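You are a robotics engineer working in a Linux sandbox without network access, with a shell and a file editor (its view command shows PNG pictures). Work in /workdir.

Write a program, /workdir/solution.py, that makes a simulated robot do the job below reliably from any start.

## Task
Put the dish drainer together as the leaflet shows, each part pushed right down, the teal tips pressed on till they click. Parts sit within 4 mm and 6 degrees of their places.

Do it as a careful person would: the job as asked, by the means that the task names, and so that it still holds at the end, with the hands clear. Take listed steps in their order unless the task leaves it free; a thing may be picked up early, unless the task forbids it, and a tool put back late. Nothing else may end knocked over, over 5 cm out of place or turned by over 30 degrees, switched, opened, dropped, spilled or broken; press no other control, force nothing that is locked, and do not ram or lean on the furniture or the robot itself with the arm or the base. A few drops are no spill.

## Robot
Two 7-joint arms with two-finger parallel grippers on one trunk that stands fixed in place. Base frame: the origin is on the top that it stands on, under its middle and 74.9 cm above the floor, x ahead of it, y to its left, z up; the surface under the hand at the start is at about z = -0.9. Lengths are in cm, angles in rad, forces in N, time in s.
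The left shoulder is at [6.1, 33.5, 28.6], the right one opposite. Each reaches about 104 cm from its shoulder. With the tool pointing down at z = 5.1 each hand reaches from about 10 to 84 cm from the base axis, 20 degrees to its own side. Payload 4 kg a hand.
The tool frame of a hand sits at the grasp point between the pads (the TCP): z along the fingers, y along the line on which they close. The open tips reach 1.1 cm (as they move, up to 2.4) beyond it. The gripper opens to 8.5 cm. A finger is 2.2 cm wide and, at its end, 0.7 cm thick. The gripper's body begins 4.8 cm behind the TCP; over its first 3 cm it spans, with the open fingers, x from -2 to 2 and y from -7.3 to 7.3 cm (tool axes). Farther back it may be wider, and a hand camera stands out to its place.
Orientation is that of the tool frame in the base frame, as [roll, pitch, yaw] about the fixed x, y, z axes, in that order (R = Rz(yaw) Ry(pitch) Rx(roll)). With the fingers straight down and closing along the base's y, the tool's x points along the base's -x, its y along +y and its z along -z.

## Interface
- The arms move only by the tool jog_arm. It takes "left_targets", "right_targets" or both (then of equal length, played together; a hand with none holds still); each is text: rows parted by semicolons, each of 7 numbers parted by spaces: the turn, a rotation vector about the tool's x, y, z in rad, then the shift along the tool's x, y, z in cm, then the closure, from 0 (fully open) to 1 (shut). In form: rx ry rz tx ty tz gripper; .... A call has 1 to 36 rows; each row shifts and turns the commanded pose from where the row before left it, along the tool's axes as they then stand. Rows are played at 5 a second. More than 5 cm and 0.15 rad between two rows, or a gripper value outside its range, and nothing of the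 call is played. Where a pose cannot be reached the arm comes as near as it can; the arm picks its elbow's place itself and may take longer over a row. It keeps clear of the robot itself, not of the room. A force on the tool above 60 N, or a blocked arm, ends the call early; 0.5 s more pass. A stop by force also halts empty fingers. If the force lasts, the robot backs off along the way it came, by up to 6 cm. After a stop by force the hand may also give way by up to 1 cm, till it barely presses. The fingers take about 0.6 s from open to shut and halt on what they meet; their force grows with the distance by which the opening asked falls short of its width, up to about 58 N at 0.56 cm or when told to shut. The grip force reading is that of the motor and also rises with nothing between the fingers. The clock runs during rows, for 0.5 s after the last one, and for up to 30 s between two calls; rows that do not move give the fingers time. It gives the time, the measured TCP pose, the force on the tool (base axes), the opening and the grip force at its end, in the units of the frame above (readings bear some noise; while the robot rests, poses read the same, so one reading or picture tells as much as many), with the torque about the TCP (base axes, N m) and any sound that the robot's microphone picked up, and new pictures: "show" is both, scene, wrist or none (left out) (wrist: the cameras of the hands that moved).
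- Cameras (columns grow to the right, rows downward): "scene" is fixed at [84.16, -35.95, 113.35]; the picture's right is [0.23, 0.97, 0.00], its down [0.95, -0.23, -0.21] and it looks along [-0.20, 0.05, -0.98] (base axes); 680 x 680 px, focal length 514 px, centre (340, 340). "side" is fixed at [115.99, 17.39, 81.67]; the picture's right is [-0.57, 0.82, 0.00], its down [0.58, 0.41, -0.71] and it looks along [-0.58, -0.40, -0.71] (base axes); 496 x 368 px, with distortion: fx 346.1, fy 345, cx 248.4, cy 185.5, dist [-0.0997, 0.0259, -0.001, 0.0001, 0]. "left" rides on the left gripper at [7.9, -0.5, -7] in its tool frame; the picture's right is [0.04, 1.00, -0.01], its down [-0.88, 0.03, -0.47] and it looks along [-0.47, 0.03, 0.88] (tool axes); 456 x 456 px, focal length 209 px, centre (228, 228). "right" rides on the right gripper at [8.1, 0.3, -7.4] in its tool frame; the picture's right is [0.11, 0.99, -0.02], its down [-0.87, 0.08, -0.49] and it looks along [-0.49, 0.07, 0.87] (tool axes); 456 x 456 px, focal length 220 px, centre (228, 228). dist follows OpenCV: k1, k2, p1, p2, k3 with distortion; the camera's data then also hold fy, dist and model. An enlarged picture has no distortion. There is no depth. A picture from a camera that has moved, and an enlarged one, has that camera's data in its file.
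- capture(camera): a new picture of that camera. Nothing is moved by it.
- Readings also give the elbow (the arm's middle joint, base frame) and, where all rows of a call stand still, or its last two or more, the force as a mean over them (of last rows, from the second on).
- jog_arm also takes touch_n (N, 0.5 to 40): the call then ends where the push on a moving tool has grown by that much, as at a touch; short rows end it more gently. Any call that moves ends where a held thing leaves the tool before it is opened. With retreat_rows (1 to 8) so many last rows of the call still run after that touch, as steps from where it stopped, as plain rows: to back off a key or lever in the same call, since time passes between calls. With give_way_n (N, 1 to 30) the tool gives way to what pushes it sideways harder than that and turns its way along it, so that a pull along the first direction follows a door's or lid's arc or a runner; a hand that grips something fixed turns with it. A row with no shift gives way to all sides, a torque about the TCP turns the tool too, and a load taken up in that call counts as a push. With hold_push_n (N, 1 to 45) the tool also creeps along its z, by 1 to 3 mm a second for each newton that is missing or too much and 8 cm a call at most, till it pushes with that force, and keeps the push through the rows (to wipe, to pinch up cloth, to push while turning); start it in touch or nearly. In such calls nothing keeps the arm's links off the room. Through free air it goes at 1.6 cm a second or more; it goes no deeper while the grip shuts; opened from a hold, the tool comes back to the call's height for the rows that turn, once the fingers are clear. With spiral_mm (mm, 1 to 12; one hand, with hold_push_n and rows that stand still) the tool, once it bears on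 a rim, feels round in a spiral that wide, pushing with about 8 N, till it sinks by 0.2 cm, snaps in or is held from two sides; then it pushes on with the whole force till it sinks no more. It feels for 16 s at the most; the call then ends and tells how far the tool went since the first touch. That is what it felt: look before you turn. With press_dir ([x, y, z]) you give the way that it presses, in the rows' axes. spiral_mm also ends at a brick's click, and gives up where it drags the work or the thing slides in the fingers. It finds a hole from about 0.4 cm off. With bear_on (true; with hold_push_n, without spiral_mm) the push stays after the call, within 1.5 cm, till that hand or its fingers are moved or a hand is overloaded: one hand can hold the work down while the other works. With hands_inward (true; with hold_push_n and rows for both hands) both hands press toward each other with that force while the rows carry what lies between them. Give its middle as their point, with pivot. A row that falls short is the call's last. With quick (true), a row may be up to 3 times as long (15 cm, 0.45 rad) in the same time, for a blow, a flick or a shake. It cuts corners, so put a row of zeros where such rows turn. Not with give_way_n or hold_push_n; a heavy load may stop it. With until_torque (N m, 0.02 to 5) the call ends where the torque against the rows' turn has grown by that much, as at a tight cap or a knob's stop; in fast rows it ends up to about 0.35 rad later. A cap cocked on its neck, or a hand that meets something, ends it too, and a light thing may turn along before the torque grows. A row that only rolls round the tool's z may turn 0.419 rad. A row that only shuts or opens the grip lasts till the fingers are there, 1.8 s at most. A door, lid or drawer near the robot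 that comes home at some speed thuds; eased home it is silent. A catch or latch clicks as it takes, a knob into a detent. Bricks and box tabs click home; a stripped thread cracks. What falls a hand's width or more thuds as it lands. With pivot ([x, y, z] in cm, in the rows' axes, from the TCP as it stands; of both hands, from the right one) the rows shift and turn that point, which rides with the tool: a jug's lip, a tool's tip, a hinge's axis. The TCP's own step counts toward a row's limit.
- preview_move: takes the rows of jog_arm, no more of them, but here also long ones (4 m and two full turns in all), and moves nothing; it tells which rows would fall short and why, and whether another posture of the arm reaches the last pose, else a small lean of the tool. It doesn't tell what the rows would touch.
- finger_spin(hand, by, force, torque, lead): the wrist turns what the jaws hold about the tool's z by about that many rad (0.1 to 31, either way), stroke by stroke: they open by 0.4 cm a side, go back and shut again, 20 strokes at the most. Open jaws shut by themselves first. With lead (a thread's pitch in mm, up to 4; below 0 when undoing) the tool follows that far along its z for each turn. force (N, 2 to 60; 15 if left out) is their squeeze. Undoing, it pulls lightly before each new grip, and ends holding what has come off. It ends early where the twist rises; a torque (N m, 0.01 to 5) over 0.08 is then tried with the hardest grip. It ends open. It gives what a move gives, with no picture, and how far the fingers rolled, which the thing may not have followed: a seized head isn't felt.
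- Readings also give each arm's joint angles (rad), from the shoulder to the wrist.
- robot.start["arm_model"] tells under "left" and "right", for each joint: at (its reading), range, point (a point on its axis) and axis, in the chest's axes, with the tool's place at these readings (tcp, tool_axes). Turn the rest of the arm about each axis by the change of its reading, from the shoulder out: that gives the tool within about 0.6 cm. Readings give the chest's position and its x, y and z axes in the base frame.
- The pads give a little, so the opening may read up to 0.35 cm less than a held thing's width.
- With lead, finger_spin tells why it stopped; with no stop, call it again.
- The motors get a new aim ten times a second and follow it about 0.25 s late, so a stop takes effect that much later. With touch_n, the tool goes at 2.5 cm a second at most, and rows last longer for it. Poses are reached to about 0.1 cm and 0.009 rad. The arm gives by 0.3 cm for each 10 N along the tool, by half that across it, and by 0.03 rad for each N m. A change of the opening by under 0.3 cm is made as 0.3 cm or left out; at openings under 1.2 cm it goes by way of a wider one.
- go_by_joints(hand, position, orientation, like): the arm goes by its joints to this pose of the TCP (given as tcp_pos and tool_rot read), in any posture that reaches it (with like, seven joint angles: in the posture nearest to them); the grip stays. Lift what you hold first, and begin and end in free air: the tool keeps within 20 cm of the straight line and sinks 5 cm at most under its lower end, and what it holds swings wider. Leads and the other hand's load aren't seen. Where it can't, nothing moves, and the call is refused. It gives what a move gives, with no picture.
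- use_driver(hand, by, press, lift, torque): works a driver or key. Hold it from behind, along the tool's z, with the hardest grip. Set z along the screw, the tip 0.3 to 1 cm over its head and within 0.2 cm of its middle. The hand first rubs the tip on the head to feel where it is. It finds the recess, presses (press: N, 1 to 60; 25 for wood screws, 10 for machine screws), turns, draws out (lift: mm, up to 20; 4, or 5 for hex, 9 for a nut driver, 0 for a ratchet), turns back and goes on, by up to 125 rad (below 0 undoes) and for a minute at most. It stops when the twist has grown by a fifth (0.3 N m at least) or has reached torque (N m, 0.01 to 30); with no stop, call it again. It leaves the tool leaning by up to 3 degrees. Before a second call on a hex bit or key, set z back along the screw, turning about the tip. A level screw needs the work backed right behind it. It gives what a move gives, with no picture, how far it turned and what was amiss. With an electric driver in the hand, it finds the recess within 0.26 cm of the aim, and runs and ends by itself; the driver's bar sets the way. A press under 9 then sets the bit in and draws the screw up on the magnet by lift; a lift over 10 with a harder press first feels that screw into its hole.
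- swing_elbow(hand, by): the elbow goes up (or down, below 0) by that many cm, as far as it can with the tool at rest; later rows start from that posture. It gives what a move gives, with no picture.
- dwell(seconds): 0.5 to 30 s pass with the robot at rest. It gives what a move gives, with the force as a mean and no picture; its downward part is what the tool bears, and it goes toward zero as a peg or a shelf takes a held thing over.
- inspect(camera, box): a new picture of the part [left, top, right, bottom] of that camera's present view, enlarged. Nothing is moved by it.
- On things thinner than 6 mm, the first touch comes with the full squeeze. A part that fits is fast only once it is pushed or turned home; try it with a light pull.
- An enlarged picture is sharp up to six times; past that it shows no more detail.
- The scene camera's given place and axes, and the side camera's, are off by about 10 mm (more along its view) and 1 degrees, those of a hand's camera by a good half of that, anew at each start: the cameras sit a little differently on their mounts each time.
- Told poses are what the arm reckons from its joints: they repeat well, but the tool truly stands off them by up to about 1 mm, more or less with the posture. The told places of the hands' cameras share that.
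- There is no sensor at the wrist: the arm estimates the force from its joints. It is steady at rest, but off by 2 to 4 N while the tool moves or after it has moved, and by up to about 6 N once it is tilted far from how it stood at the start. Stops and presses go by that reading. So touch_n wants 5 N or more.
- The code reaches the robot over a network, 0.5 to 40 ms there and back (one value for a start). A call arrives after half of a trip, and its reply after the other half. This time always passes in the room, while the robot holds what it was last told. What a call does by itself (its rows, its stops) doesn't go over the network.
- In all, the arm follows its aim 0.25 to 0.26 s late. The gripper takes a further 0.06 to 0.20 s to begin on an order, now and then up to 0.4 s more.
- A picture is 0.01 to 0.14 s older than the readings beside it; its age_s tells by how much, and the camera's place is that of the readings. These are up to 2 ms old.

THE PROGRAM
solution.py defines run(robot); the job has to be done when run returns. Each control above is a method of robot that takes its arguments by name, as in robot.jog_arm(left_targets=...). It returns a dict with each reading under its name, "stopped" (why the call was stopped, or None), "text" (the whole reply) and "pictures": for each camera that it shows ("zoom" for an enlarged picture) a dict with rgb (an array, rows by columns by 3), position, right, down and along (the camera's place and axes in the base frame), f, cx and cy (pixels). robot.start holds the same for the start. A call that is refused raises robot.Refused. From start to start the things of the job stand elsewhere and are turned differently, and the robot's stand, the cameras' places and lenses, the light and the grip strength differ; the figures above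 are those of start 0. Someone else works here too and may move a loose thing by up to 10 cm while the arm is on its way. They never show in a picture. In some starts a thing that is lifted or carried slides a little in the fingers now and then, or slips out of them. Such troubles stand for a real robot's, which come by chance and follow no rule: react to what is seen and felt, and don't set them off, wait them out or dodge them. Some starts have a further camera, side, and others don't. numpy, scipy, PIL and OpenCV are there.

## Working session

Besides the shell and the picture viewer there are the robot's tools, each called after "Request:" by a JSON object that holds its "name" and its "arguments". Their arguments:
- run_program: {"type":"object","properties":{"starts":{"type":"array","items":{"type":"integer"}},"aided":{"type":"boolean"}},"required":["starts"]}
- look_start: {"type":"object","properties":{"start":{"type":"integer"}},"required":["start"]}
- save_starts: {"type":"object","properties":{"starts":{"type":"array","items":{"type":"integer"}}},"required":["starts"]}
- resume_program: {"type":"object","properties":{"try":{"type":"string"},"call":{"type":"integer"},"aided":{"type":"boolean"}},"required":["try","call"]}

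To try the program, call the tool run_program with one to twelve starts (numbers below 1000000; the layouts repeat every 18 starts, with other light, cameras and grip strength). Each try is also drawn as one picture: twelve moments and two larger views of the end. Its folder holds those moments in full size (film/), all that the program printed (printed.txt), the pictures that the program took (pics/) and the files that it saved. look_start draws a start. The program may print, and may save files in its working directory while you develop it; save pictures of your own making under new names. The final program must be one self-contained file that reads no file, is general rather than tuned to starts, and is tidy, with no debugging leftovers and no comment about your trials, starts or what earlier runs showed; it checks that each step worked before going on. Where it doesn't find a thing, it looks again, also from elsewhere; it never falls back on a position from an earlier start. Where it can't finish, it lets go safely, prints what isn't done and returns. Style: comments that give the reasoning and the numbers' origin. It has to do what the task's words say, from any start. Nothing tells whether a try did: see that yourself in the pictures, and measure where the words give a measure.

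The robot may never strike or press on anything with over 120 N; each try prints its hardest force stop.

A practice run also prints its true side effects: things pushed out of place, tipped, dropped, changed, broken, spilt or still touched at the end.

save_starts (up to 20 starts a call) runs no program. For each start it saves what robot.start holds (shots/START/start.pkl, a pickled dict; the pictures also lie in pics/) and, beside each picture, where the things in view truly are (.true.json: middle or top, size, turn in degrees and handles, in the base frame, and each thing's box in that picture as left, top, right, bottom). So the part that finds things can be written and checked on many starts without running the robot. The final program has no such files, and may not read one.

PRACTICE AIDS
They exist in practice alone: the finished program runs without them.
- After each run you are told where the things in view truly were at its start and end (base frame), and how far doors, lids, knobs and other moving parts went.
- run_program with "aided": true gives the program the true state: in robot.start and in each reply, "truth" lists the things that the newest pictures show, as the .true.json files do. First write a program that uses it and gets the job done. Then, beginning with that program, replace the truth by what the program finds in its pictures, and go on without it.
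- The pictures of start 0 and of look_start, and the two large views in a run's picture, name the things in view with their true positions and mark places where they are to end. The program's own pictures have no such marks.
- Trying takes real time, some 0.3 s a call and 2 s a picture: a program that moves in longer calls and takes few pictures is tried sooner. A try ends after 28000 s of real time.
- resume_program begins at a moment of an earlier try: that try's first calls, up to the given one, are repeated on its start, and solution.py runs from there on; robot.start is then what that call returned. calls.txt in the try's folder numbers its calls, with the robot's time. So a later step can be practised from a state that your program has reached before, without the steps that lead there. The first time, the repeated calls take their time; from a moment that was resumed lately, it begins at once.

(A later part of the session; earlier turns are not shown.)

```bash
cd /workdir; cat src/e_search.py; cat src/g_survey.py | head -200
```

```text
# --------------------------------------------------------------------------
# Finding things from scratch. The views are laid onto level planes, and each
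# thing's outline is tried there at every place and yaw. The edge fit above then
# refines the best guesses and tells the true ones from the false.
# --------------------------------------------------------------------------

CELL, DIRECTIONS = 0.2, 16      # the planes' grid (half a wire's radius), and edge directions told apart


class Planes:
    """Level slices through what some views show round a middle, out to a half size."""

    def __init__(self, views, middle, half):
        self.views, self.cache = views, {}
        self.corner = np.asarray(middle[:2], float) - half
        self.size = tuple(int(v) for v in np.broadcast_to(2 * np.asarray(half) / CELL, 2))

    def holds(self, point):
        return (abs((point[:2] - self.corner) / CELL / self.size - 0.5) < 0.5).all()

    def slice(self, feature, height):
        """An array [y, x]: the mean log blue, or how far from dark or teal the least such view is.

        A point inside a dark part looks dark from everywhere, so the last two carve out the parts
        wherever most of the camera stations see them.
        """
        layers, seen = [], collections.defaultdict(bool)
        for view in self.views:
            lens = np.array([[view.f, 0, view.middle[0] - 0.5], [0, view.f, view.middle[1] - 0.5], [0, 0, 1]])
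            plane = np.array([[CELL, 0, self.corner[0]], [0, CELL, self.corner[1]], [0, 0, height], [0, 0, 1]])
            red, green, blue = np.moveaxis(view.log_rgb, 2, 0)
            image = red - green if feature == "teal" else red if feature == "dark" else blue
            layers.append(cv2.warpPerspective(image, lens @ inverse(view.frame)[:3] @ plane, self.size,
                                              flags=cv2.INTER_LINEAR | cv2.WARP_INVERSE_MAP, borderValue=np.nan))
            seen[view.station] |= np.isfinite(layers[-1])
        if feature != "blue":
            return np.where(2 * sum(seen.values()) > len(seen), np.fmax.reduce(layers), np.float32("nan"))
        count = np.isfinite(layers).sum(0)
        return np.where(count > 0, np.nansum(layers, 0) / np.maximum(count, 1), np.nan).astype(np.float32)

    def edge_maps(self, feature, height):
        """For each direction, how clearly the slice rises that way near each second cell (0 to 1)."""
        key = feature, round(height, 1)
        if key not in self.cache:
            layer = self.slice(*key)
            rise = np.nan_to_num([cv2.Sobel(layer, -1, 1, 0), cv2.Sobel(layer, -1, 0, 1)]) / 4
            size = np.hypot(*rise) + 1e-6
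            clear = size ** 2 / (size ** 2 + (0.06 if feature == "blue" else 0.15) ** 2)
            maps = []
            for angle in np.arange(DIRECTIONS, dtype=np.float32) * 2 * np.pi / DIRECTIONS:
                agree = np.maximum((rise[0] * np.cos(angle) + rise[1] * np.sin(angle)) / size - 0.7, 0) / 0.3
                maps.append(cv2.dilate(clear * agree, np.ones((3, 3)))[::2, ::2])
            # Print and grain rise every way; taking off the mean leaves them no credit.
            self.cache[key] = np.array(maps) - np.mean(maps, 0)
        return self.cache[key]

    def guesses(self, feature, points, ways, yaws, count):
        """The best (score, pose) for an outline given as points and the ways in which the slice rises."""
        pad = int(length(points[:, :2]).max() / (2 * CELL)) + 2
        maps = {z: np.pad(self.edge_maps(feature, z), ((0, 0), (pad, pad), (pad, pad))) for z in set(points[:, 2])}
        rows, columns = np.array(maps[points[0, 2]].shape[1:]) - 2 * pad
        scores = np.zeros((len(yaws), rows, columns), np.float32)
        for i, yaw in enumerate(yaws):
            cells = np.round(apply(turned(z=yaw), points)[:, :2] / (2 * CELL)).astype(int) + pad
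            bins = np.round((np.arctan2(ways[:, 1], ways[:, 0]) + yaw) * DIRECTIONS / (2 * np.pi)).astype(int)
            for (x, y), z, direction in zip(cells, points[:, 2], bins % DIRECTIONS):
                scores[i] += maps[z][direction, y:y + rows, x:x + columns]
        best = scores.max(0) / len(points)
        peaks = np.argwhere(best == ndimage.maximum_filter(best, 5))
        peaks = peaks[np.argsort(-best[tuple(peaks.T)])[:count]]
        spots = self.corner + peaks[:, ::-1] * 2 * CELL
        return [(best[y, x], pose((*spot, 0), (0, 0, yaws[scores[:, y, x].argmax()])))
                for (y, x), spot in zip(peaks, spots)]

    def flat_guesses(self, kind, scale, table, yaws=np.arange(0, 2 * np.pi, 0.03), count=1):
        """Guesses for the base or a tray, by the rims and holes that show from above."""
        edges = Edges(SHAPES[kind].at(pose((0, 0, table)), scale), [], 500 * UP, 1.3)
        points = np.c_[edges.place[:, :2], edges.place[:, 2].round(1)]
        found = self.guesses("blue", points, edges.out * edges.sign[:, None], yaws, count)
        return [(score, raised(frame, table)) for score, frame in found]

    def standing_guesses(self, kind, scale, floor):
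        """Guesses for a part that stands upright on a floor, by its cross-sections at a few heights."""
        solid_holder = Shape.of([box((-2.8, -4.5, 0), (2.8, 4.5, HEIGHT["holder"]), TEAL)])
        shape = (solid_holder if kind == "holder" else SHAPES[kind]).at(pose((0, 0, floor)), scale)
        height = HEIGHT[kind] * scale
        levels = floor + (np.array([height / 2]) if kind == "tip" else np.arange(height - 0.4, 2.5, -2.0))
        _, place, tangent, off_face, _ = shape.outline(500 * UP, 0.5)
        ways = unit(np.cross(tangent, UP))
        ways *= np.sign((ways * off_face).sum(1))[:, None]
        points = np.concatenate([np.c_[place[:, :2], np.full(len(place), z)] for z in levels])
        ways = np.tile(ways, (len(levels), 1))
        on_rim = (shape.distance(points - 0.12 * ways) < 0) & (shape.distance(points + 0.3 * ways) > 0.2)
        yaws = [0.0] if kind in ROUND_KINDS else np.arange(0, np.pi, 0.07)
        found = self.guesses("teal" if kind in TEAL_KINDS else "dark", points[on_rim], ways[on_rim], yaws, 40)
        return [raised(frame, floor) for score, frame in found if score > 0.15]

    def strays(self, kind, scene):
        """A grid [x, y, z], 2 cells fine: 1 in unknown things of a part's colour, -1 in known things."""
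        heights = scene.table + np.arange(-1, 36) * 2 * CELL
        teal = np.clip((-0.12 - np.nan_to_num([self.slice("teal", z) for z in heights])) / 0.25, 0, 1)
        if kind in TEAL_KINDS:
            grid = teal
        else:   # Black is what is darker than its surroundings, and not much wider than the part.
            disc = cv2.getStructuringElement(cv2.MORPH_ELLIPSE, (41, 41) if kind == "divider" else (13, 13))
            dark = np.array([self.slice("dark", z) for z in heights])
            dark = np.array([cv2.morphologyEx(layer, cv2.MORPH_BLACKHAT, disc)
                             for layer in np.nan_to_num(dark, nan=np.nanmedian(dark))])
            grid = dark ** 2 / (dark ** 2 + 0.4 ** 2) * (1 - teal)
        grid = ndimage.maximum_filter(grid, (1, 3, 3))[:, ::2, ::2].T.copy()
        origin = np.append(self.corner, heights[0])
        cells = origin + np.moveaxis(np.indices(grid.shape), 0, -1) * 2 * CELL
        for thing in scene.things:
            near = (length(cells - thing.frame[:3, 3]) < (19 if thing.kind in FLAT_KINDS else 12)) & (not thing.hand)
            near &= cells[..., 2] < scene.shape(thing).corners()[:, 2].max() + 1
            gap = np.concatenate([scene.shape(thing).distance(part) for part in np.array_split(cells[near], 20)])
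            halo = -0.1 if thing.kind in FLAT_KINDS else 0.5     # the views carve a known part out too large
            grid[near] = np.minimum(grid[near], np.select([gap < -0.1, gap < halo], [-1, 0], 1))
        grid[..., 0] = -1
        return origin, grid

    def fallen_guesses(self, kind, scene, count):
        """Guesses for a part in any pose, by how well it fills what no known thing accounts for.

        Many poses are thrown at such cells, half of them level, and the best climb uphill at random.
        """
        origin, grid = self.strays(kind, scene)
        seeds = origin + np.argwhere(grid > 0.5) * 2 * CELL
        if not len(seeds):
            return []
        random, throws = np.random.default_rng(0), 200_000
        from_middle = inverse(scene.middle(kind))
        core = random.permutation(SHAPES[kind].at(from_middle, scene.scale).skin(0.8))[:40, :3]

        def placed(turns, middles):
            return core @ turns.as_matrix().transpose(0, 2, 1) + middles[:, None]

        def fill(turns, middles):
            cells = (placed(turns, middles) - origin) / (2 * CELL)
            filled = ndimage.map_coordinates(grid, cells.T, order=1, cval=-1).mean(0)
            # Views from above leave heights vague; of equal poses the lowest is the likeliest.
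            return filled - 0.015 * (middles[:, 2] - scene.table)

        angles = Rotation.from_quat(random.normal(size=(throws, 4))).as_euler("xyz")
        angles[::2, :2] = np.round(angles[::2, :2] / (np.pi / 2)) * np.pi / 2
        turns = Rotation.from_euler("xyz", angles)
        middles = random.choice(seeds, throws) - turns.apply(random.choice(core, throws))
        # The best of each 4 cm square, or one large stain would draw them all.
        order = np.argsort(-fill(turns, middles))[:throws // 10]
        squares = middles[order, :2] // 4 @ [1, 1000]
        best = np.concatenate([order[squares == square][:150:3] for square in np.unique(squares)])
        turns, middles = turns[best], middles[best]
        scores = fill(turns, middles)
        for stride in np.geomspace(1, 0.1, 150):
            new_turns = Rotation.from_rotvec(random.normal(0, 0.2 * stride, middles.shape)) * turns
            new_middles = middles + random.normal(0, 0.6 * stride, middles.shape)
            new_scores = fill(new_turns, new_middles)
            better = (new_scores > scores)[:, None]
            turns = Rotation.from_quat(np.where(better, new_turns.as_quat(), turns.as_quat()))
            middles, scores = np.where(better, new_middles, middles), np.maximum(scores, new_scores)
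        points, chosen, apart = placed(turns, middles), [], 2.5 if kind == "holder" else 1.3
        for i in np.argsort(-scores):
            rivals = [k for k in chosen if length((middles[k] - middles[i])[:2]) < 4]
            if (len(chosen) < count and len(rivals) < (2 if kind == "tip" else 4) and scores[i] > 0.25
                    and all(length(points[i][:, None] - points[k]).min(1).max() > apart for k in rivals)):
                chosen.append(i)
        D("   guesses", kind, scores[chosen].round(2))
        return [pose(middles[i], turns[i].as_matrix()) @ from_middle for i in chosen]


# --------------------------------------------------------------------------
# Surveying the table with the hand cameras.
# --------------------------------------------------------------------------

OVER_LEAFLET = 32.0     # a TCP height that clears the standing leaflet (26 cm) and all else
OVER_KIT = 13.0         # the height above the table that clears the parts on the trays and the fitted ones

MOUNT_ERROR = np.repeat([0.8, 0.012], 3)    # the hand cameras' stated error
FOUND, SURE = 0.5, 0.72     # the shares of its edges that a thing has to show: at least, and to leave no doubt

# Camera stations round a target: cm outward, cm to the left, twist of the hand, height.
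# Calibration needs both twists to tell the mount from the base's place, and several heights for the scale.
CALIBRATION_STATIONS = [(-8, 0, 0.0, 50), (2, 0, -1.3, 36), (16, 0, 0.0, 40), (2, 0, 1.3, 36), (6, 0, 0.0, 25)]
SEARCH_STATIONS = [(0, 24, 0.8, 41), (20, 0, 0.0, 41), (0, -24, -0.8, 41), (-14, 0, 0.0, 43), (0, 0, 0.0, 41)]


def settling(thing, across=0.5, up=0.003, tilt=1e-4, yaw=0.1):
    """The leeway of a thing that stays on its support. Only the divider can rock, in its stand."""
    if thing.kind == "divider" and tilt_of(thing.frame) < 0.2:
        return np.array([across, across, up, 0.1 * across, tilt, yaw]), pose(UP)
    return leeway(across, up, tilt, yaw, pose((0, 0, HEIGHT.get(thing.kind, 0) / 2), thing.frame[:3, :3].T))


def showing(thing):
    """Wood on a table of any colour shows fewer of its edges than the parts do, and so does a rounded tip."""
    return 0.6 if thing.kind in TRAYS else 0.94 if thing.kind == "tip" else 1.0


class Survey:
    """Takes the cameras round the table to fill the scene and to keep it true."""

    def __init__(self, rig):
        self.rig, self.scene = rig, rig.scene
        self.fresh = False  # whether nothing has been taken since the last recount
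        self.fruitless = 0  # how many recounts have ended with a part missing

    # ---- Getting about

    @staticmethod
    def home(arm):
        """Out to the arm's own side, clear of the work and of the other arm."""
        side = np.sign(arm.shoulder[1])
        return pointing_down(arm.shoulder + [28, side * 26, 11], side * 0.75)

    def park(self, arm):
        """Send an arm home, and undo any twist that its joints have gathered."""
        if length(arm.aim[:3, 3] - self.home(arm)[:3, 3]) > 2:
            arm.travel(self.home(arm), OVER_LEAFLET + 6)     # with room for a held part
        if abs(wrap(arm.joints[[2, 4]])).max() > 0.4:
            arm.unwind(self.home(arm))

    def views_from(self, arm, stations, points, finest):
        """Look at some points from stations round them."""
        self.park(self.rig.other(arm))
        target, views = (points.min(0) + points.max(0)) / 2, []
        for outward, left, twist, height in stations:
            eye = np.append(target[:2], height) + apply(turned(z=arm.bearing(target)), [outward, left, 0])
            for _ in range(3):
                tool = arm.within_reach(arm.looking_at(target, eye, arm.bearing(eye) + twist))
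                eye = apply(tool, self.scene.brackets[arm.side][:3, 3])
            over_target = max(length(end[:2, 3] - target[:2]) for end in (arm.aim, tool)) < 12
            arm.travel(tool, 0 if over_target else OVER_LEAFLET, opening=WIDE)
            views = self.rig.look(arm.side, points, 2.0, finest) + views    # the last, central station leads
        return views

    # ---- The base, the cameras and the trays

    def begin(self):
        """Find the base, calibrate both cameras on it, then find the trays and what stands on them."""
        rig, scene = self.rig, self.scene
        for arm in rig.arms.values():
            arm.move(arm.within_reach(raised(arm.aim, 42 - arm.aim[2, 3])), opening=WIDE)
        lookouts = {side: [] for side in rig.arms}
        for ahead, aside in ((45, 22), (52, 35), (35, 16)):
            for side, arm in rig.arms.items():
                arm.unwind(pointing_down((ahead, aside * np.sign(arm.shoulder[1]), 44), 0, 0.3))
            latest = {side: rig.look(side, finest=0.13) for side in rig.arms}
            for side in rig.arms:
                lookouts[side] += latest[side]
            if self.find_base(latest):
                break
        else:
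            raise Trouble("the drainer's base was not found")
        for arm in rig.arms.values():
            if not any(self.calibrate(arm) > least for least in (0.7, 0.6, 0.5)):   # poor light may cost some edges
                raise Trouble(f"the {arm.side} camera could not be calibrated")
        self.find_trays(lookouts.values())
        trays, scene.things = scene.all("peg tray") + scene.all("hoop tray"), [scene.base]
        for tray in trays:      # each is found anew from close by, where its sockets show better
            self.search(tray.frame[:3, 3], stock_only=True)
        if any(map(self.missing, KIT)):
            self.recount(scene.base.frame[:3, 3])

    def find_base(self, lookouts):
        """Seek the base in each camera's views by itself, as the cameras do not yet agree."""
        guesses = []
        for views in lookouts.values():
            planes = Planes(views, (52, 0), np.array([36, 56]))
            guesses += [(*planes.flat_guesses("base", scale, -0.5)[0], scale, views)
                        for scale in np.arange(0.88, 1.12, 0.03)]
        for _, frame, self.scene.scale, views in sorted(guesses, key=lambda guess: -guess[0])[:3]:
            base = Thing("base", frame)
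            share, _ = self.scene.fit({base: leeway(1, 0.3, 0.02, 0.05)}, views, FROM_GUESS, scale=True)[base]
            D("base guess", round(share, 2), self.scene.scale, frame[:3, 3], yaw_of(frame))
            if share > FOUND:
                base.frame = pose(base.frame[:3, 3], (0, 0, yaw_of(base.frame)))
                self.scene.things.append(base)
                return True
        return False

    def calibrate(self, arm):
        """Find how a camera truly sits, and the kit's scale, from views of the level base.

        Returns the share of the base's edges that then fit times that of the finger tips': 0.8 to 0.95 if all is well.
        """
        rig, scene, base = self.rig, self.scene, self.scene.base
        scene.mounts[arm.side] = np.eye(4)
        views = self.views_from(arm, CALIBRATION_STATIONS, scene.balls([base], 5)[:, :3], 0.06)
        stations = [list(group) for _, group in itertools.groupby(views, lambda view: view.station)]
        free, mount = {base: leeway(2, 2, 1e-4, 0.05)}, (arm.side, MOUNT_ERROR)
        for _ in range(2):      # a station that is too far off at first locks on with what the others have told
            locked = [view for station in stations if self.lock_on(station) for view in station]
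            scene.fit(free, locked, FROM_NEAR[2:], 0.03, mount, scale=True)
            D("CAL0", scene.scale * 30, base.frame[:3, 3], scene.mounts[arm.side][:3, 3], turn_of(scene.mounts[arm.side]))
            if locked == views:
                break
        # The finger tips in the picture tie the camera to the place that matters most.
        pads = Thing("pads", np.eye(4))
        pads.hand = arm.side
        views += rig.look(arm.side, SHAPES["pads"].at(arm.tool).skin(2)[:, :3])
        result = scene.fit(free | {pads: None}, views, FROM_NEAR, 0.03, mount, scale=True)
        D("CAL1", scene.scale * 30, base.frame[:3, 3], scene.mounts[arm.side][:3, 3], turn_of(scene.mounts[arm.side]), np.array(list(result.values()))[:, 0], len(views))
        self.park(arm)
        return result[base][0] * result[pads][0]

    def lock_on(self, views):
        """Turn and shift a camera station until the base that it sees falls on the known one, if it can be done."""
        scene, base = self.scene, self.scene.base
        yaws = yaw_of(base.frame) + np.arange(-0.06, 0.07, 0.02)
        planes = Planes(views, base.frame[:3, 3], 24)
        guesses = [planes.flat_guesses("base", scene.scale, scene.table + step, yaws)[0] for step in range(-3, 4)]
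        seen = Thing("base", max(guesses, key=lambda guess: guess[0])[1])
        scene.things.remove(base)
        share, _ = scene.fit({seen: leeway(1, 1, 0.02, 0.05)}, views, FROM_GUESS)[seen]
        scene.things.append(base)
        D("lock", round(share, 2), (base.frame - seen.frame)[:3, 3])
        if share < 0.8:     # caught on the wrong edge of the rim, it still shows two thirds
            return False
        for view in views:
            view.shift = view.shift @ inverse(view.frame) @ base.frame @ inverse(seen.frame) @ view.frame
        return True

    def follow_base(self, views):
        """Fit the base to these views, seeking it round its last place if it has been moved."""
        scene, base, last = self.scene, self.scene.base, self.scene.base.frame

        def fit_from(frame):
            scene.put(base, frame)
            for view in views:
                view.shift = np.eye(4)
            return scene.fit({base: leeway(0.5, 0.02, 1e-4, 0.03)}, views, FROM_GUESS, sway=0.1)[base][0]

        if fit_from(last) > SURE:
            return True
        yaws, guesses = yaw_of(last) + np.arange(-0.9, 0.9, 0.03), [last]
        for _, group in itertools.groupby(views, lambda view: view.camera):
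            planes = Planes(list(group), last[:3, 3], 32)
            guesses += [frame for _, frame in planes.flat_guesses("base", scene.scale, scene.table, yaws, 3)]
        share = fit_from(max(guesses, key=fit_from))
        D("  BASE refound", share, (base.frame - last)[:3, 3], yaw_of(base.frame) - yaw_of(last))
        if share < FOUND:
            scene.put(base, last)
        return share >= FOUND

    def find_trays(self, lookouts):
        """A tray only tells where to look first and what is in the fingers' way.

        The two differ by their sockets alone, so each is tried as either, and the better fit wins.
        """
        scene, fits = self.scene, []
        for views in lookouts:
            planes = Planes(views, views[0].eye, 52)
            fits += [self.fit_standing(kind, frame, views) for kind in filter(self.missing, TRAYS)
                     for _, frame in planes.flat_guesses(kind, scene.scale, scene.table, count=2)]
        for fit in sorted(fits, key=lambda fit: -evidence(fit[0] / showing(fit[2]), fit[1])):
            D("   tray", fit[2].kind, round(fit[0], 2), fit[1], fit[2].frame[:2, 3], round(yaw_of(fit[2].frame), 2))
            self.admit(*fit, FOUND)

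    # ---- The parts

    def missing(self, kind):
        return KIT.get(kind, 1) - len(self.scene.all(kind))

    def credible(self, share, count, thing, least):
        """Whether such a thing is missing, and this one shows enough of its edges, has room and rests."""
        enough = 80 if thing.kind == "tip" else 150     # a third of what five stations show of a free one
        return (self.missing(thing.kind) and thing not in self.scene.things and share > least * showing(thing)
                and count >= enough and self.scene.overlap(thing) < 0.25 and self.scene.supported(thing))
```

```bash
cd /workdir; sed -n 200,363p src/g_survey.py; cat dev/t27.py; cat dev/resume.py
```

```text
                and count >= enough and self.scene.overlap(thing) < 0.25 and self.scene.supported(thing))

    def admit(self, share, count, thing, least):
        """Add a credible thing to the scene, if there is more evidence for it than chance edges give."""
        by_chance = 55 if thing.kind in ("peg", "divider") else 35     # shadows look like plain dark parts
        if self.credible(share, count, thing, least) and evidence(share / showing(thing), count) > by_chance:
            D("  FOUND" if tilt_of(thing.frame) > 0.1 or least < SURE and thing.kind in KIT else "  confirm", thing.kind, round(share, 2), count, thing.frame[:3, 3], "up", thing.frame[2, :3])
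            self.scene.things.append(thing)

    def recount(self, spot):
        """Search round a spot, then ever farther afield, until every part is accounted for."""
        def by_distance(points):
            return sorted(points, key=lambda point: length(point - spot))

        flats = by_distance(thing.frame[:3, 3] for thing in self.scene.all(*FLAT_KINDS))
        ring = [spot + apply(turned(z=angle), [26, 0, 0]) for angle in np.arange(6) * np.pi / 3]
        table = by_distance(point for point in np.mgrid[24:77:26, -65:66:26, 0:1].reshape(3, -1).T)
        # After two searches of the whole table in vain, a third would show nothing new.
        queue, searched = [spot] + [*flats[:2], *ring, *flats[2:], *table] * (self.fruitless < 2), []
        while queue and (not searched or any(map(self.missing, KIT))):
            middle = np.clip(queue.pop(0), [22, -75, 0], [80, 75, 0])   # off the trunk, and within reach
            if all(length(middle - other) > 9 for other in searched):
                searched.append(middle)
                fits = [fit for fit in self.search(middle) if self.credible(*fit, FOUND)]
                if fits:    # most doubtful ones are shadows, but the likeliest is next looked at squarely
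                    queue.insert(0, self.scene.centre(max(fits, key=lambda fit: evidence(*fit[:2]))[2]))
        self.fresh, self.fruitless = True, self.fruitless + any(map(self.missing, KIT))

    def search(self, middle, stock_only=False, half=15):
        """Look at a square of the table from five sides, for all parts or for those that its tray is to hold."""
        busy = {thing.hand for thing in self.scene.things}
        arm = next(arm for arm in self.rig.nearest(middle) if arm.side not in busy)
        corners = np.array(list(itertools.product((-half, half), (-half, half), (0, 8))))
        corners = np.append(middle[:2], self.scene.table) + apply(turned(z=arm.bearing(middle)), corners)
        views = self.views_from(arm, SEARCH_STATIONS, corners, 0.07)
        D("SEARCH", middle[:2].round(3).tolist(), min(v.n for v in views), len(views))
        self.review(views, middle, half)
        planes = Planes(views, middle, half + 6)
        stock = [kind for tray in self.scene.all(*TRAYS) if planes.holds(tray.frame[:3, 3])
                 for kind in KIT if ("hoop" in kind) == ("hoop" in tray.kind)]
        return self.find_parts(views, planes, stock if stock_only else KIT)

    def review(self, views, middle, half):
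        """Bring the known things round a middle up to date, and forget those that are gone."""
        scene, free = self.scene, {}
        if length(scene.base.frame[:2, 3] - middle[:2]) < half + 10 and self.follow_base(views):
            free[scene.base] = None
        for thing in scene.all(*TRAYS) + scene.loose():
            if length(thing.frame[:2, 3] - middle[:2]) < 1.4 * half:
                last = thing.frame
                share, count = scene.locate(thing, settling(thing), views)
                if share > FOUND * showing(thing) and count >= 40:
                    free[thing] = settling(thing)
                elif count >= 40:
                    D("  gone?", thing.kind, round(share, 2), count, last[:3, 3])
                    scene.things.remove(thing)
                else:
                    thing.frame = last
        scene.fit(free, views, FROM_NEAR, sway=0.05)
        self.find_trays([views])

    def find_parts(self, views, planes, kinds):
        """Add the missing parts that clearly show. Returns all fits, for those that only may."""
        scene, standing, fallen = self.scene, [], []
        for place in scene.places:
            if (place.kind in kinds and self.missing(place.kind) and place.tried and not place.part
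                    and place.host(scene) and planes.holds(place.frame(scene)[:3, 3])):
                standing.append(self.fit_seated(Thing(place.kind, place.frame(scene)), place, views))
                self.admit(*standing[-1], SURE)
        for kind in filter(self.missing, kinds):
            for frame in planes.standing_guesses(kind, scene.scale, scene.table + TRAY_FLOOR * scene.scale):
                if self.missing(kind):
                    standing.append(self.fit_standing(kind, frame, views))
                    self.admit(*standing[-1], SURE)
        for kind in filter(self.missing, kinds):
            fits = [self.fit_fallen(kind, frame, views) for frame in planes.fallen_guesses(kind, scene, 10)]
            for fit in sorted(fits, key=lambda fit: -evidence(*fit[:2])):
                D("   fallen", kind, round(fit[0], 2), fit[1], (fit[2].frame @ scene.middle(kind))[:3, 3], "up", fit[2].frame[2, :3], "overlap %.2f gap %.2f" % (scene.overlap(fit[2]), scene.above_floor(fit[2])))
                self.admit(*fit, SURE)
            fallen += fits
        for fit in sorted(standing, key=lambda fit: -fit[0]):     # these may have lost their feet in a shadow
            self.admit(*fit, (FOUND + SURE) / 2)
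        return standing + fallen

    def fit_standing(self, kind, guess, views):
        """Fit an upright thing from a guess, if there is room for it. Returns share, count, thing."""
        thing = Thing(kind, guess)
        return *(self.scene.locate(thing, settling(thing), views) if self.scene.overlap(thing) < 0.6 else (0, 0)), thing

    def fit_seated(self, part, place, views):
        """Fit a part that is in its place, if perhaps not right down. Returns share, count, part."""
        scene, fits = self.scene, []
        if place.on:
            place.on.part.frame = place.on.frame(scene, place.on.part.frame)
        around = {place.host(scene): leeway(0.03, 0.02, 0.008, 0.02), scene.base: leeway(0.3, 0.05, 1e-4, 0.01)}
        scene.fit(around, views, FROM_NEAR, sway=0.1)
        for height in np.arange(0, max(place.depth, 1.1) + 0.1, 0.55):
            tilt = 0.02 if "hoop" in part.kind else 0.008   # hoops rock in their sockets
            if height > max(place.depth - 1, 0):            # and at the mouth any part may sit askew
                tilt = 0.12 if part.kind == "tip" else 0.05
            part.frame, play = raised(place.frame(scene, part.frame), height), leeway(0.08, 0.15, tilt, 0.008)
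            share, count = scene.fit({part: play}, views, FROM_NEAR[1:3], hunt=[part])[part]
            fits.append((evidence(share - 0.06 * min(height, 1), count), part.frame, play))
        _, part.frame, play = max(fits, key=lambda fit: fit[0])
        return *scene.fit(around | {part: play}, views, FROM_NEAR[1:], sway=0.1)[part], part

    def fit_fallen(self, kind, guess, views):
        """Fit a part from a rough guess that leaves open which end is which. Returns share, count, part."""
        scene, middle = self.scene, self.scene.middle(kind)
        if kind == "tip":       # it can rest on either end, on its side, or on its bevel
            turns = [turned(), turned(x=np.pi)] + [turned(z=k * np.pi / 4) @ turned(x=tilt)
                                                   for k in range(8) for tilt in (np.pi / 2, 2.45)]
            starts = [pose((guess @ middle)[:3, 3]) @ turn @ inverse(middle) for turn in turns]
        else:
            ways = {"holder": 4, "divider": 2, "peg": 2}.get(kind, 1)
            starts = [guess @ about(middle, turned(x=2 * np.pi * k / ways)) for k in range(ways)]
        play, fits = 0.2 if kind == "tip" else 0.08, []
        for _ in range(3):      # a guess can be farther off than one hunt goes
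            for part in (Thing(kind, frame) for frame in starts):
                part.frame = raised(part.frame, max(0, -scene.above_floor(part)))
                fits.append((*scene.locate(part, leeway(0.4, 0.4, play, play, middle), views), part))
            share, count, part = max(fits, key=lambda fit: evidence(*fit[:2]) if fit[1] > 50 else -np.inf)
            starts = [part.frame] if 0.35 < share < 0.9 else []

        # Most parts come to rest flat on a floor, which gives their tilt and height more exactly.
        up = part.frame[2, :3]
        if kind in ROUND_KINDS:     # spun so that its x axis is level
            part.frame, up = part.frame @ turned(z=-np.arctan2(up[0], up[1])), np.array([0, length(up[:2]), up[2]])
        face = np.sign(up) * (abs(up) == abs(up).max())
        if face @ up > np.cos(2 * play) and abs(scene.above_floor(part)) < 0.5:
            levelling = turned(*unit(np.cross(face, up)) * np.arccos(min(face @ up, 1)))
            flat = Thing(kind, part.frame @ about(middle, levelling))
            flat.frame = raised(flat.frame, -scene.above_floor(flat))
            fit = scene.locate(flat, settling(flat, 0.2), views)
            if fit[0] > share - 0.06:
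                return max(fit[0], share), fit[1], flat
        return share, count, part

    def free_spot(self, arm):
        """The plainest patch of table, 20 cm wide, between an arm and the tray on its side."""
        scene, side = self.scene, np.sign(arm.shoulder[1])
        middle = np.array([max(scene.base.frame[0, 3] - 22, 28), scene.base.frame[1, 3] + 40 * side, scene.table])
        self.park(self.rig.other(arm))
        eye = np.append(middle[:2], OVER_LEAFLET + 16)
        arm.travel(arm.within_reach(arm.looking_at(middle, eye, arm.bearing(middle))), OVER_LEAFLET + 6)
        planes = Planes(self.rig.look(arm.side), middle, 26)
        layers = np.array([planes.slice(feature, scene.table) for feature in ("blue", "teal")])
        bare = np.nanmedian(layers[:, 80:-80, 80:-80], (1, 2), keepdims=True)
        odd = np.nan_to_num(abs(layers - bare), nan=0.1).sum(0)
        known = scene.balls([thing for thing in scene.things if not thing.hand], 2)[:, :2]
        marks = planes.corner + np.argwhere(ndimage.uniform_filter(odd, 10).T[::10, ::10] > 0.4) * 10 * CELL
        scene.clutter[arm.side] = [(*mark, scene.table + height, 1.5) for mark in marks
                                   if length(known - mark).min() > 3 for height in (4, 7)]
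        odd, taken = ndimage.uniform_filter(odd, int(20 / CELL)), np.r_[known, marks]

        def cost(spot):
            x, y = ((spot[:2] - planes.corner) / CELL).astype(int)
            return (odd[y, x] + 0.004 * length(spot - middle) + 0.05 * max(0, 10 - length(taken - spot[:2]).min())
                    + 0.015 * max(0, 36 - length(spot[:2] - arm.shoulder[:2]))
                    + 0.03 * max(0, 38 - abs(spot[1] - scene.base.frame[1, 3])))    # toward the leaflet

        spot = min((middle + [x, y, 0] for x in range(-10, 15, 2) for y in range(-8, 15, 2)), key=cost)
        D("  SPOT", arm.side, spot, round(cost(spot), 2))
        return spot
from off import *
r=Run('057_start104'); n0=int(sys.argv[1]); mid=np.array([float(sys.argv[2]),float(sys.argv[3]),0])
r.restore(n0+19); sc=r.scene; views=[r.view(i) for i in range(n0,n0+20)]
views=sum([views[i:i+4] for i in range(16,-1,-4)],[])
for i in range(0,20,4):
    for v in views[i:i+4]: v.shift=views[i].shift
class R: scene=sc
sv=Survey(R); sv.review(views,mid,15); pl=Planes(views,mid,21)
t=time.time(); G=pl.fallen_guesses('divider',sc,40); print(time.time()-t)
for i,g in enumerate(G):
    c=(g@sc.middle('divider'))[:3,3]
    if length(c-[52.1,11.5,10.5])<4:
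        f=sv.fit_fallen('divider',g,views); print(i,c,g[2,:3],'->',round(f[0],2),f[1],sc.centre(f[2]),f[2].frame[2,:3],sc.overlap(f[2]),sc.supported(f[2]),sc.shape(f[2]).corners()[:,2].max())
o,grid=pl.strays('divider',sc); i,j=((np.array([52.1,11.5])-o[:2])/.4).astype(int)
im=np.hstack([np.pad(grid[i+k,j-25:j+25].T[::-1],1) for k in (-4,-2,0,2,4)])
cv2.imwrite('/tmp/m.png',cv2.resize(((im+1)*127).astype(np.uint8),None,fx=5,fy=5,interpolation=0))
# resume.py RUN:CALL ... [extra.py] -> builds solution.py that can go on from any of these moments
from off import *
import zlib,base64,subprocess
S=[]; extra=''
for a in sys.argv[1:]:
    if a.endswith('.py'): extra+=open(a).read(); continue
    name,c=a.split(':'); r=Run(name); c=int(c); st=load(r.start)
    st['pictures']={k:dict(p,rgb=np.zeros_like(p['rgb'])) for k,p in st['pictures'].items() if k in('left','right')}
    m=next(m for m in r.meta if m['call']>c)
    S.append(dict(key=r.calls[c-1][2].get('left_tcp_pos') or next(x[2]['left_tcp_pos'] for x in r.calls[c-1::-1] if 'left_tcp_pos' in x[2]),start=st,mounts=m['mounts'],scale=m['scale'],things=m['things'],
        last=next(x[2] for x in r.calls[c-1::-1] if 'left_tcp_pos' in x[2])))
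open('/tmp/main.py','w').write('''
import zlib,base64,pickle
_S=pickle.loads(zlib.decompress(base64.b64decode(%r)))
class _Proxy:
    def __init__(s,r,start): s.r,s.start=r,start
    def __getattr__(s,n): return getattr(s.r,n)
def run(robot):
    now=robot.dwell(seconds=0.5)
    s=min(_S,key=lambda s:length(np.array(s['key'])-now['left_tcp_pos']))
    job=Job(_Proxy(robot,s['start'])); rig,sc=job.rig,job.scene; rig.state.update(now)
    for arm in rig.arms.values(): arm.aim=arm.tool; arm.asked_opening=min(arm.opening,WIDE)
    sc.mounts.update(s['mounts']); sc.scale=s['scale']; sc.things=[Thing(k,f) for k,f,h,p in s['things']]
    for pl in sc.places:
        if pl.on and not pl.on.part: continue
        for t,m in zip(sc.things,s['things']):
            if m[3] and t.kind==pl.kind and length((t.frame-pl.frame(sc))[:3,3])<1: t.place,pl.part=pl,t
    job.survey.begin=lambda: None; next(p for p in sc.places if not p.part).tried=True
    try: job.assemble()
    except Trouble as trouble: print(f"Giving up, as {trouble}.")
    finally: job.finish()
'''%base64.b64encode(zlib.compress(pickle.dumps(S)))+extra)
subprocess.run(['bash','/workdir/dev/build.sh','/tmp/main.py'])
```

```bash
cd /workdir; cat src/f_robot.py
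```

```text
# --------------------------------------------------------------------------
# The robot: arms, paths and cameras.
# --------------------------------------------------------------------------

WIDE = 8.5              # the gripper's full opening
UPPER_ARM, FOREARM, WRIST_TO_TCP = 42.1, 31.4, 30.95    # from the arm model
ARM_FOLD, ARM_REACH = 27.0, 71.0    # shoulder to wrist, 2.5 cm short of what the elbow allows
JOINT_STIFFNESS = np.array([970.0] * 4 + [420.0] * 3)   # N m / rad, from how the tool gives under a push
AXIAL_GIVE = 0.03       # cm / N along the tool, as stated for the robot
TOUCH = 9.0             # N; the force reading is off by up to 4 N either way in motion
ROW_SHIFT, ROW_TURN, ROWS_A_CALL = 4.5, 0.14, 36    # a little under jog_arm's limits


class Trouble(Exception):
    """A step did not go as planned."""


class OutOfReach(Trouble):
    """An arm fell short of a pose in its present posture."""


def pointing_down(place, yaw, lean=0.0, roll=0.0):
    """A tool pose with the camera toward yaw; lean swings the finger tips to the camera's side."""
    return pose(place, (0, 0, yaw)) @ turned(x=np.pi) @ turned(y=lean) @ turned(x=roll)


def upright(tool, height):
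    return pointing_down((*tool[:2, 3], height), yaw_of(tool))


class Arm:
    """One arm: what it can reach, and its moves, given as poses in the base frame."""

    def __init__(self, rig, side, model, chest):
        self.rig, self.side = rig, side
        self.zero, self.limits = np.array(model["at"]), np.array(model["range"])
        self.points = apply(chest, model["point"])
        self.axes = unit(np.array(model["axis"]) @ chest[:3, :3].T)
        self.zero_tool = chest @ pose(model["tcp"], Rotation.from_matrix(np.array(model["tool_axes"]).T).as_matrix())
        self.shoulder = np.append(self.points[0, :2], self.points[1, 2])
        self.asked_opening, self.push = min(self.opening, WIDE), 0.0
        # Rows add to the commanded pose, which is not told. It is kept here as the running
        # mean of the readings, each of which scatters round it by some 0.4 mm.
        self.aim, self.readings_in_aim = self.tool, 1

    def reading(self, name):
        return self.rig.state[f"{self.side}_{name}"]

    @property
    def tool(self):
        return pose(self.reading("tcp_pos"), Rotation.from_euler("xyz", self.reading("tool_rot")).as_matrix())

    @property
    def joints(self):
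        return np.array(self.reading("joint angles"))

    @property
    def opening(self):
        return self.reading("gripper_width")

    # ---- Kinematics

    def chain(self, joints):
        """The tool's pose and each joint's point and axis at these angles."""
        frame, points, axes = np.eye(4), [], []
        for point, axis, change in zip(self.points, self.axes, joints - self.zero):
            points.append(apply(frame, point))
            axes.append(frame[:3, :3] @ axis)
            turn = cv2.Rodrigues(axis * change)[0]
            frame = frame @ pose(point - turn @ point, turn)
        return frame @ self.zero_tool, np.array(points), np.array(axes)

    def slope(self, joints):
        """The tool's pose, and how it shifts (m) and turns for each radian of each joint."""
        tool, points, axes = self.chain(joints)
        return tool, np.r_[np.cross(axes, tool[:3, 3] - points).T / 100, axes.T]

    def bearing(self, place):
        return np.arctan2(*(np.asarray(place)[1::-1] - self.shoulder[1::-1]))

    def twist(self, tool):
        """The camera's yaw off straight outward; the last joint is about mid-range at 0."""
        return wrap(yaw_of(tool) - self.bearing(tool[:3, 3]))

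    def stretch(self, tool):
        return length(apply(tool, [0, 0, -WRIST_TO_TCP]) - self.shoulder)

    def reaches(self, tool):
        """Whether no joint is near its end, and the upper arm rises enough to pass over a leaflet."""
        if abs(self.twist(tool)) > 2.6 or length((self.within_reach(tool) - tool)[:3, 3]) > 0.15:
            return False
        joints = self.upright_posture(tool)
        return joints[1] < 1.2 and (abs(joints[4:]) < self.limits[4:, 1] - 0.15).all()

    def within_reach(self, tool):
        """The pose, shifted level toward or away from the shoulder if the arm needs that."""
        *level, height = apply(tool, [0, 0, -WRIST_TO_TCP]) - self.shoulder
        nearest, farthest = np.sqrt(np.maximum(np.square([ARM_FOLD, ARM_REACH]) - height ** 2, 24 ** 2))
        level, outward = np.array(level), unit(tool[:2, 3] - self.shoulder[:2])
        shift = outward * max(nearest - level @ outward, 0) - unit(level) * max(length(level) - farthest, 0)
        return pose((*shift, 0)) @ tool

    def upright_posture(self, tool):
        """The joint angles for a pose, with the elbow straight up and the forearm least rolled."""
        wrist = apply(tool, [0, 0, -WRIST_TO_TCP])
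        span, bearing, links = self.stretch(tool), self.bearing(wrist), np.array([UPPER_ARM, FOREARM])
        corners = np.arccos(np.clip((links ** 2 + span ** 2 - links[::-1] ** 2) / (2 * links * span), -1, 1))
        upper, fore = np.arccos((wrist - self.shoulder)[2] / span) + corners * [-1, 1]      # from the vertical
        hand = turned(y=-fore) @ turned(z=-bearing) @ tool
        roll = wrap(2 * np.arctan2(hand[1, 2], hand[0, 2])) / 2
        hand, sense = turned(z=-roll) @ hand, np.sign(self.axes[0, 2])     # the arms are mirror images
        return np.array([sense * bearing, upper, 0, fore - upper, -sense * roll,
                         np.arctan2(hand[0, 2], hand[2, 2]), sense * np.arctan2(hand[1, 0], -hand[1, 1])])

    def sag(self, joints):
        """How much higher the elbow could stand with the hand where it is."""
        shoulder, elbow, wrist = self.chain(joints)[1][[1, 3, 5]]
        line = unit(wrist - shoulder)
        spoke = elbow - shoulder - (elbow - shoulder) @ line * line
        return length(spoke) * length(line[:2]) - spoke[2]

    def postures(self, path, joints=None):
        """The joint angles along a path; like the controller, by the least joint motion."""
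        joints, out = self.joints if joints is None else joints, []
        for goal in path:
            for _ in range(3):
                tool, slope = self.slope(joints)
                miss = np.r_[(goal[:3, 3] - tool[:3, 3]) / 100, turn_of(goal @ inverse(tool))]
                joints = joints + slope.T @ np.linalg.solve(slope @ slope.T + 1e-5 * np.eye(6), miss)
            out.append(joints)
        return np.array(out)

    def skeleton(self, joints):
        """Points along the arm, from the shoulder to the finger tips and out to the camera."""
        tool, points, _ = self.chain(joints)
        corners = [points[1], points[3], points[5], tool[:3, 3], apply(tool, [7, 0, -10])]
        return np.concatenate([np.linspace(a, b, 7) for a, b in zip(corners, corners[1:])])

    def path(self, goals, start=None, pace=ROW_SHIFT):
        """Poses one row apart through the goals. Yaw turns the way round that the last joint allows."""
        poses, here = [], self.aim if start is None else start
        for goal in goals:
            spin = (self.twist(goal) + self.bearing(goal[:3, 3])) - (self.twist(here) + self.bearing(here[:3, 3]))
            if abs(wrap(spin)) < 0.2:
                spin = wrap(spin)
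            rest = turn_of(inverse(here) @ turned(z=-spin) @ goal)
            shift = goal[:3, 3] - here[:3, 3]
            count = int(np.ceil(max(length(shift) / pace, (abs(spin) + length(rest)) / ROW_TURN, 1e-6)))
            poses += [pose(here[:3, 3] + share * shift, (turned(z=share * spin) @ here @ turned(*share * rest))[:3, :3])
                      for share in np.arange(1, count + 1) / count]
            here = goal
        return poses

    # ---- Motion

    def play(self, poses, **options):
        """Command the poses, one a row. Returns why that was stopped, or None."""
        steps = [inverse(a) @ b for a, b in zip([self.aim] + poses, poses)]
        rows = [" ".join(f"{v:.5f}" for v in (*turn_of(step), *step[:3, 3], 1 - self.asked_opening / WIDE))
                for step in steps]
        self.aim = poses[-1]
        for first in range(0, len(rows), ROWS_A_CALL):
            targets = {f"{self.side}_targets": "; ".join(rows[first:first + ROWS_A_CALL])}
            stopped = self.rig.call("jog_arm", **targets, **options)["stopped"]
            if stopped:
                self.aim, self.readings_in_aim = self.tool, 0
                return stopped
        return None

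    def move(self, *goals, opening=None, pace=ROW_SHIFT, rest=0):
        """Go through free air by the goals, then rest for some rows."""
        if opening is not None:
            self.asked_opening = float(np.clip(opening, 0, WIDE))
        poses = self.path(goals or [self.aim], pace=pace)
        poses += poses[-1:] * rest
        while poses:
            # Left to itself the elbow drifts sideways and down on long turns, so these are broken to raise it.
            sags = map(self.sag, self.postures(poses))
            count = next((i for i, sag in enumerate(sags) if i > 5 and sag > 7), len(poses))
            stopped, poses = self.play(poses[:count]), poses[count:]
            miss = inverse(self.aim) @ self.tool
            self.readings_in_aim = 1 if length(miss[:3, 3]) > 0.25 else min(self.readings_in_aim + 1, 6)
            self.aim = self.aim @ pose(miss[:3, 3] / self.readings_in_aim, turn_of(miss) / self.readings_in_aim)
            if stopped:
                raise Trouble(f"the {self.side} arm {stopped}")
            if length(miss[:3, 3]) > 1.5 or length(turn_of(miss)) > 0.06:
                self.aim, self.readings_in_aim = self.tool, 1
                raise OutOfReach(f"the {self.side} arm did not reach its goal")
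            if count > 5 and self.sag(self.joints) > 4:
                D("  SWING", self.side, "%.1f" % self.sag(self.joints), self.joints)
                self.rig.call("swing_elbow", hand=self.side, by=self.sag(self.joints))
                D("  swung", "%.1f" % self.sag(self.joints), self.joints, (self.tool - self.aim)[:3, 3])

    def settle(self, goal):
        """After a stop the commanded pose is unknown: read it off, then go to the goal from there."""
        for _ in range(0 if self.readings_in_aim else 2):
            self.move(goal)

    def lower(self, goal, way=UP, pace=0.5):
        """Come down a line to a goal or to a touch. Returns by how much the tool stays short.

        Friction in the joints can pass for a touch, so only a second stop at the same spot counts.
        """
        short = np.inf
        while stopped := self.play(self.path([goal], pace=pace), touch_n=TOUCH):
            if "blocked" in stopped:
                raise Trouble(f"the {self.side} arm {stopped}")
            last, short = short, (self.tool - goal)[:3, 3] @ way
            self.aim = pose(short * way) @ goal     # a stop leaves the commanded pose on its line
            if short > last - 0.15 or short < 0.1:
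                return min(short, last)
        return (self.tool - goal)[:3, 3] @ way

    def bear(self, force, aside=0):
        """Push straight down with a force for about a second, while moving aside by a vector.

        The joints give like springs, so a plain push would also shove the work sideways by a
        third of the force. The aim is shifted and turned by just what they will give.
        """
        (tool, slope), relief = self.slope(self.joints), self.push - force
        shift, turn = relief * (slope @ (slope[2] / JOINT_STIFFNESS)).reshape(2, 3)
        shift = (100 * shift + relief * AXIAL_GIVE * tool[2, 2] * tool[:3, 2]) * [1, 1, 0] + aside
        # The push closes about half of its gap in each row, and the rows keep step with it.
        poses = [pose(self.aim[:3, 3] + by * shift, (turned(*by * turn) @ self.aim)[:3, :3])
                 for by in (0.4, 0.7, 0.9, 1, 1)]
        stopped = self.play(poses, hold_push_n=max(force, 1), press_dir=(-self.aim[2, :3]).tolist())
        self.push = 0 if stopped else force
        self.aim, self.readings_in_aim = raised(self.aim, self.tool[2, 3] - self.aim[2, 3]), 0

    def sway(self, across):
        """Keep the push up, and urge the held part ever harder to either side. Returns whether it sank.

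        In a tight fit, friction keeps a part from sliding down the bevel that is to centre it.
        A centimetre aside puts some 7 N on the divider's foot, a third of what would tip the holder.
        """
        height = self.tool[2, 3]
        for aside in (0.6, -0.6, 1, -1, 1.5, -1.5):
            for way in (aside, -aside):
                if not self.push:   # a stop has ended it
                    return False
                self.bear(self.push, way * across)
                D("  sway", way, self.tool[:3, 3], self.reading("force"), self.opening)
            if self.tool[2, 3] < height - 0.3:
                return True
        return False

    def ease(self, keep):
        """Take the push off but for some newtons, so that nothing springs away when it is let go."""
        for _ in range(2):
            if self.push > keep or self.reading("force")[2] > keep + 2.5:
                self.bear(keep)
        self.push = 0
        if not keep:
            self.move(raised(self.aim, 0.1))    # the last newton, which the controller has to keep

    def travel(self, goal, height, **settings):
        """Go up to a height if below it, across with the hand upright, and down to the goal."""
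        over = [self.within_reach(upright(end, height)) for end in (self.aim, goal) if end[2, 3] < height - 0.5]
        try:
            self.move(*over, goal, rest=1, **settings)
        except OutOfReach:      # a joint has wound up; going by the joints may sink by 5 cm
            if self.aim[2, 3] < height - 0.5:
                self.unwind(self.within_reach(upright(self.aim, height + 5)))
            self.unwind(self.within_reach(upright(goal, max(height + 5, goal[2, 3]))))
            self.move(goal, rest=1)

    def grip(self, opening):
        self.asked_opening = float(np.clip(opening, 0, WIDE))
        self.play([self.aim] * 2)

    def unwind(self, tool):
        """Go to a pose by the joints, ending with the elbow up and the wrist untwisted."""
        reply = self.rig.call("go_by_joints", hand=self.side, position=tool[:3, 3].tolist(),
                              orientation=Rotation.from_matrix(tool[:3, :3]).as_euler("xyz").tolist(),
                              like=self.upright_posture(tool).tolist())
        self.aim, self.readings_in_aim = self.tool, 1
        if reply["stopped"]:
            raise Trouble(f"the {self.side} arm stopped: {reply['stopped']}")

    # ---- Looking

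    def looking_at(self, target, eye, yaw):
        """The tool pose that puts the camera at eye and has the target clear of the fingers."""
        bracket = self.rig.scene.brackets[self.side]
        way = apply(turned(z=-yaw), unit(np.asarray(target) - eye))
        # The camera itself looks 0.5 rad toward the fingers; the free part of its picture is
        # centred 0.2 rad short of that. Sideways its wide angle covers half of the slant.
        lean = np.clip(np.arctan2(way[0], -way[2]) + 0.3, -0.55, 0.75)
        tool = pointing_down((0, 0, 0), yaw, lean, 0.5 * np.arcsin(way[1]))
        return pose(eye - apply(tool, bracket[:3, 3])) @ tool


class Rig:
    """The robot with its latest readings."""

    def __init__(self, robot, scene):
        self.robot, self.scene, self.state = robot, scene, dict(robot.start)
        chest = pose(self.state["chest position"])
        self.arms = {side: Arm(self, side, robot.start["arm_model"][side], chest) for side in ("left", "right")}
        self.lenses = {side: View(robot.start["pictures"][side], side, scene.mounts, None, None) for side in self.arms}
        self.last_views = {}
        self.clicks = 0     # how many the microphone has picked up
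        for side, arm in self.arms.items():
            scene.brackets[side] = inverse(arm.tool) @ self.lenses[side].told

    def other(self, arm):
        return self.arms["left" if arm.side == "right" else "right"]

    def nearest(self, point):
        """Both arms, the one nearer to a point first."""
        return sorted(self.arms.values(), key=lambda arm: length(point - arm.shoulder))

    def frame_of(self, thing):
        return self.arms[thing.hand].tool @ thing.frame if thing.hand else thing.frame

    def call(self, name, **arguments):
        """Use one of the robot's controls, and note what it reports."""
        try:
            reply = getattr(self.robot, name)(**arguments)
        except self.robot.Refused as refusal:
            raise Trouble(f"{name} was refused: {refusal}") from refusal
        self.state.update(reply)
        self.clicks += any(sound in str(reply.get("heard")) for sound in ("snap", "click"))
        return reply

    def shape(self):
        """Both arms as they stand, a millimetre stouter, to tell what they hide."""
        shapes = []
        for side, arm in self.arms.items():
            _, points, _ = arm.chain(arm.joints)
            shapes += [self.scene.hand(side, arm.opening).at(arm.tool),
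                       Shape.of([rod(points[a], points[b], 6, ROUGH) for a, b in ((1, 3), (3, 5))])]
        whole = Shape.joined(shapes)
        whole.half = whole.half + 0.1
        return whole

    def lens(self, camera):
        """The camera's whole field as it now stands."""
        self.lenses[camera].told = self.arms[camera].tool @ self.scene.brackets[camera]
        return self.lenses[camera]

    def sees(self, camera, point):
        """Whether a point is well within a camera's field, with no part of the robot close before it."""
        lens = self.lens(camera)
        ring = point + 6 * np.array([[0, 0, 0], [1, 0, 0], [-1, 0, 0], [0, 1, 0], [0, -1, 0], [0, 0, 2]])
        own_hand = self.scene.hand(camera, self.arms[camera].opening).at(self.arms[camera].tool)
        hidden = own_hand.cast(lens.eye, unit(ring - lens.eye))[0] >= 0
        return bool(lens.holds(lens.project(ring), 10).all() and not hidden.any())

    def look(self, camera, points=None, margin=1.0, finest=None):
        """Enlarged views that hold the points (or the whole field).

        With finest, the part is split into tiles till a pixel spans no more than that many cm.
        """
        lens = self.lens(camera)
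        size = np.array(lens.rgb.shape[1::-1], float)
        low, high, depth = np.zeros(2), size, 50.0
        if points is not None:
            depths = apply(inverse(lens.frame), points)[:, 2]
            if depths.min() < 1:
                return []
            pixels, depth = lens.project(points), np.median(depths)
            low = np.maximum(pixels.min(0) - margin * lens.f / depth, 0)
            high = np.minimum(pixels.max(0) + margin * lens.f / depth, size)
            if (high - low).min() < 4:
                return []
        side = min((high - low).max(), size.min())
        if finest:
            side /= np.ceil(side * depth / lens.f / size.min() / finest)
        counts = np.ceil((high - low) / side - 0.01).astype(int)
        side = np.clip(side * 1.04, size.max() / 6, size.min())     # sharp up to six times
        views, tools, robot = [], {name: arm.tool for name, arm in self.arms.items()}, self.shape()
        for tile in np.ndindex(*counts):
            corner = np.clip(low + (high - low) * (np.array(tile) + 0.5) / counts - side / 2, 0, size - side)
            reply = self.call("inspect", camera=camera, box=[int(v) for v in (*corner, *corner + side)])
            views.append(View(reply["pictures"]["zoom"], camera, self.scene.mounts, tools, robot))
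        last = self.last_views.get(camera)
        for view in views:
            view.station = camera, self.state["t"]
            if last and abs(view.told - last.told).max() < 0.05:    # the arm has not moved, nor has its error
                view.shift = last.shift
            self.last_views[camera] = view
        return views
```

Request:
{"name": "save_starts", "arguments": {"starts": [94,104]}}

```text
shots/94: start.pkl, pics/000_scene.true.json, pics/000_right.true.json, pics/000_left.true.json, pics/000_side.true.json
shots/104: start.pkl, pics/000_scene.true.json, pics/000_right.true.json, pics/000_left.true.json, pics/000_side.true.json
```

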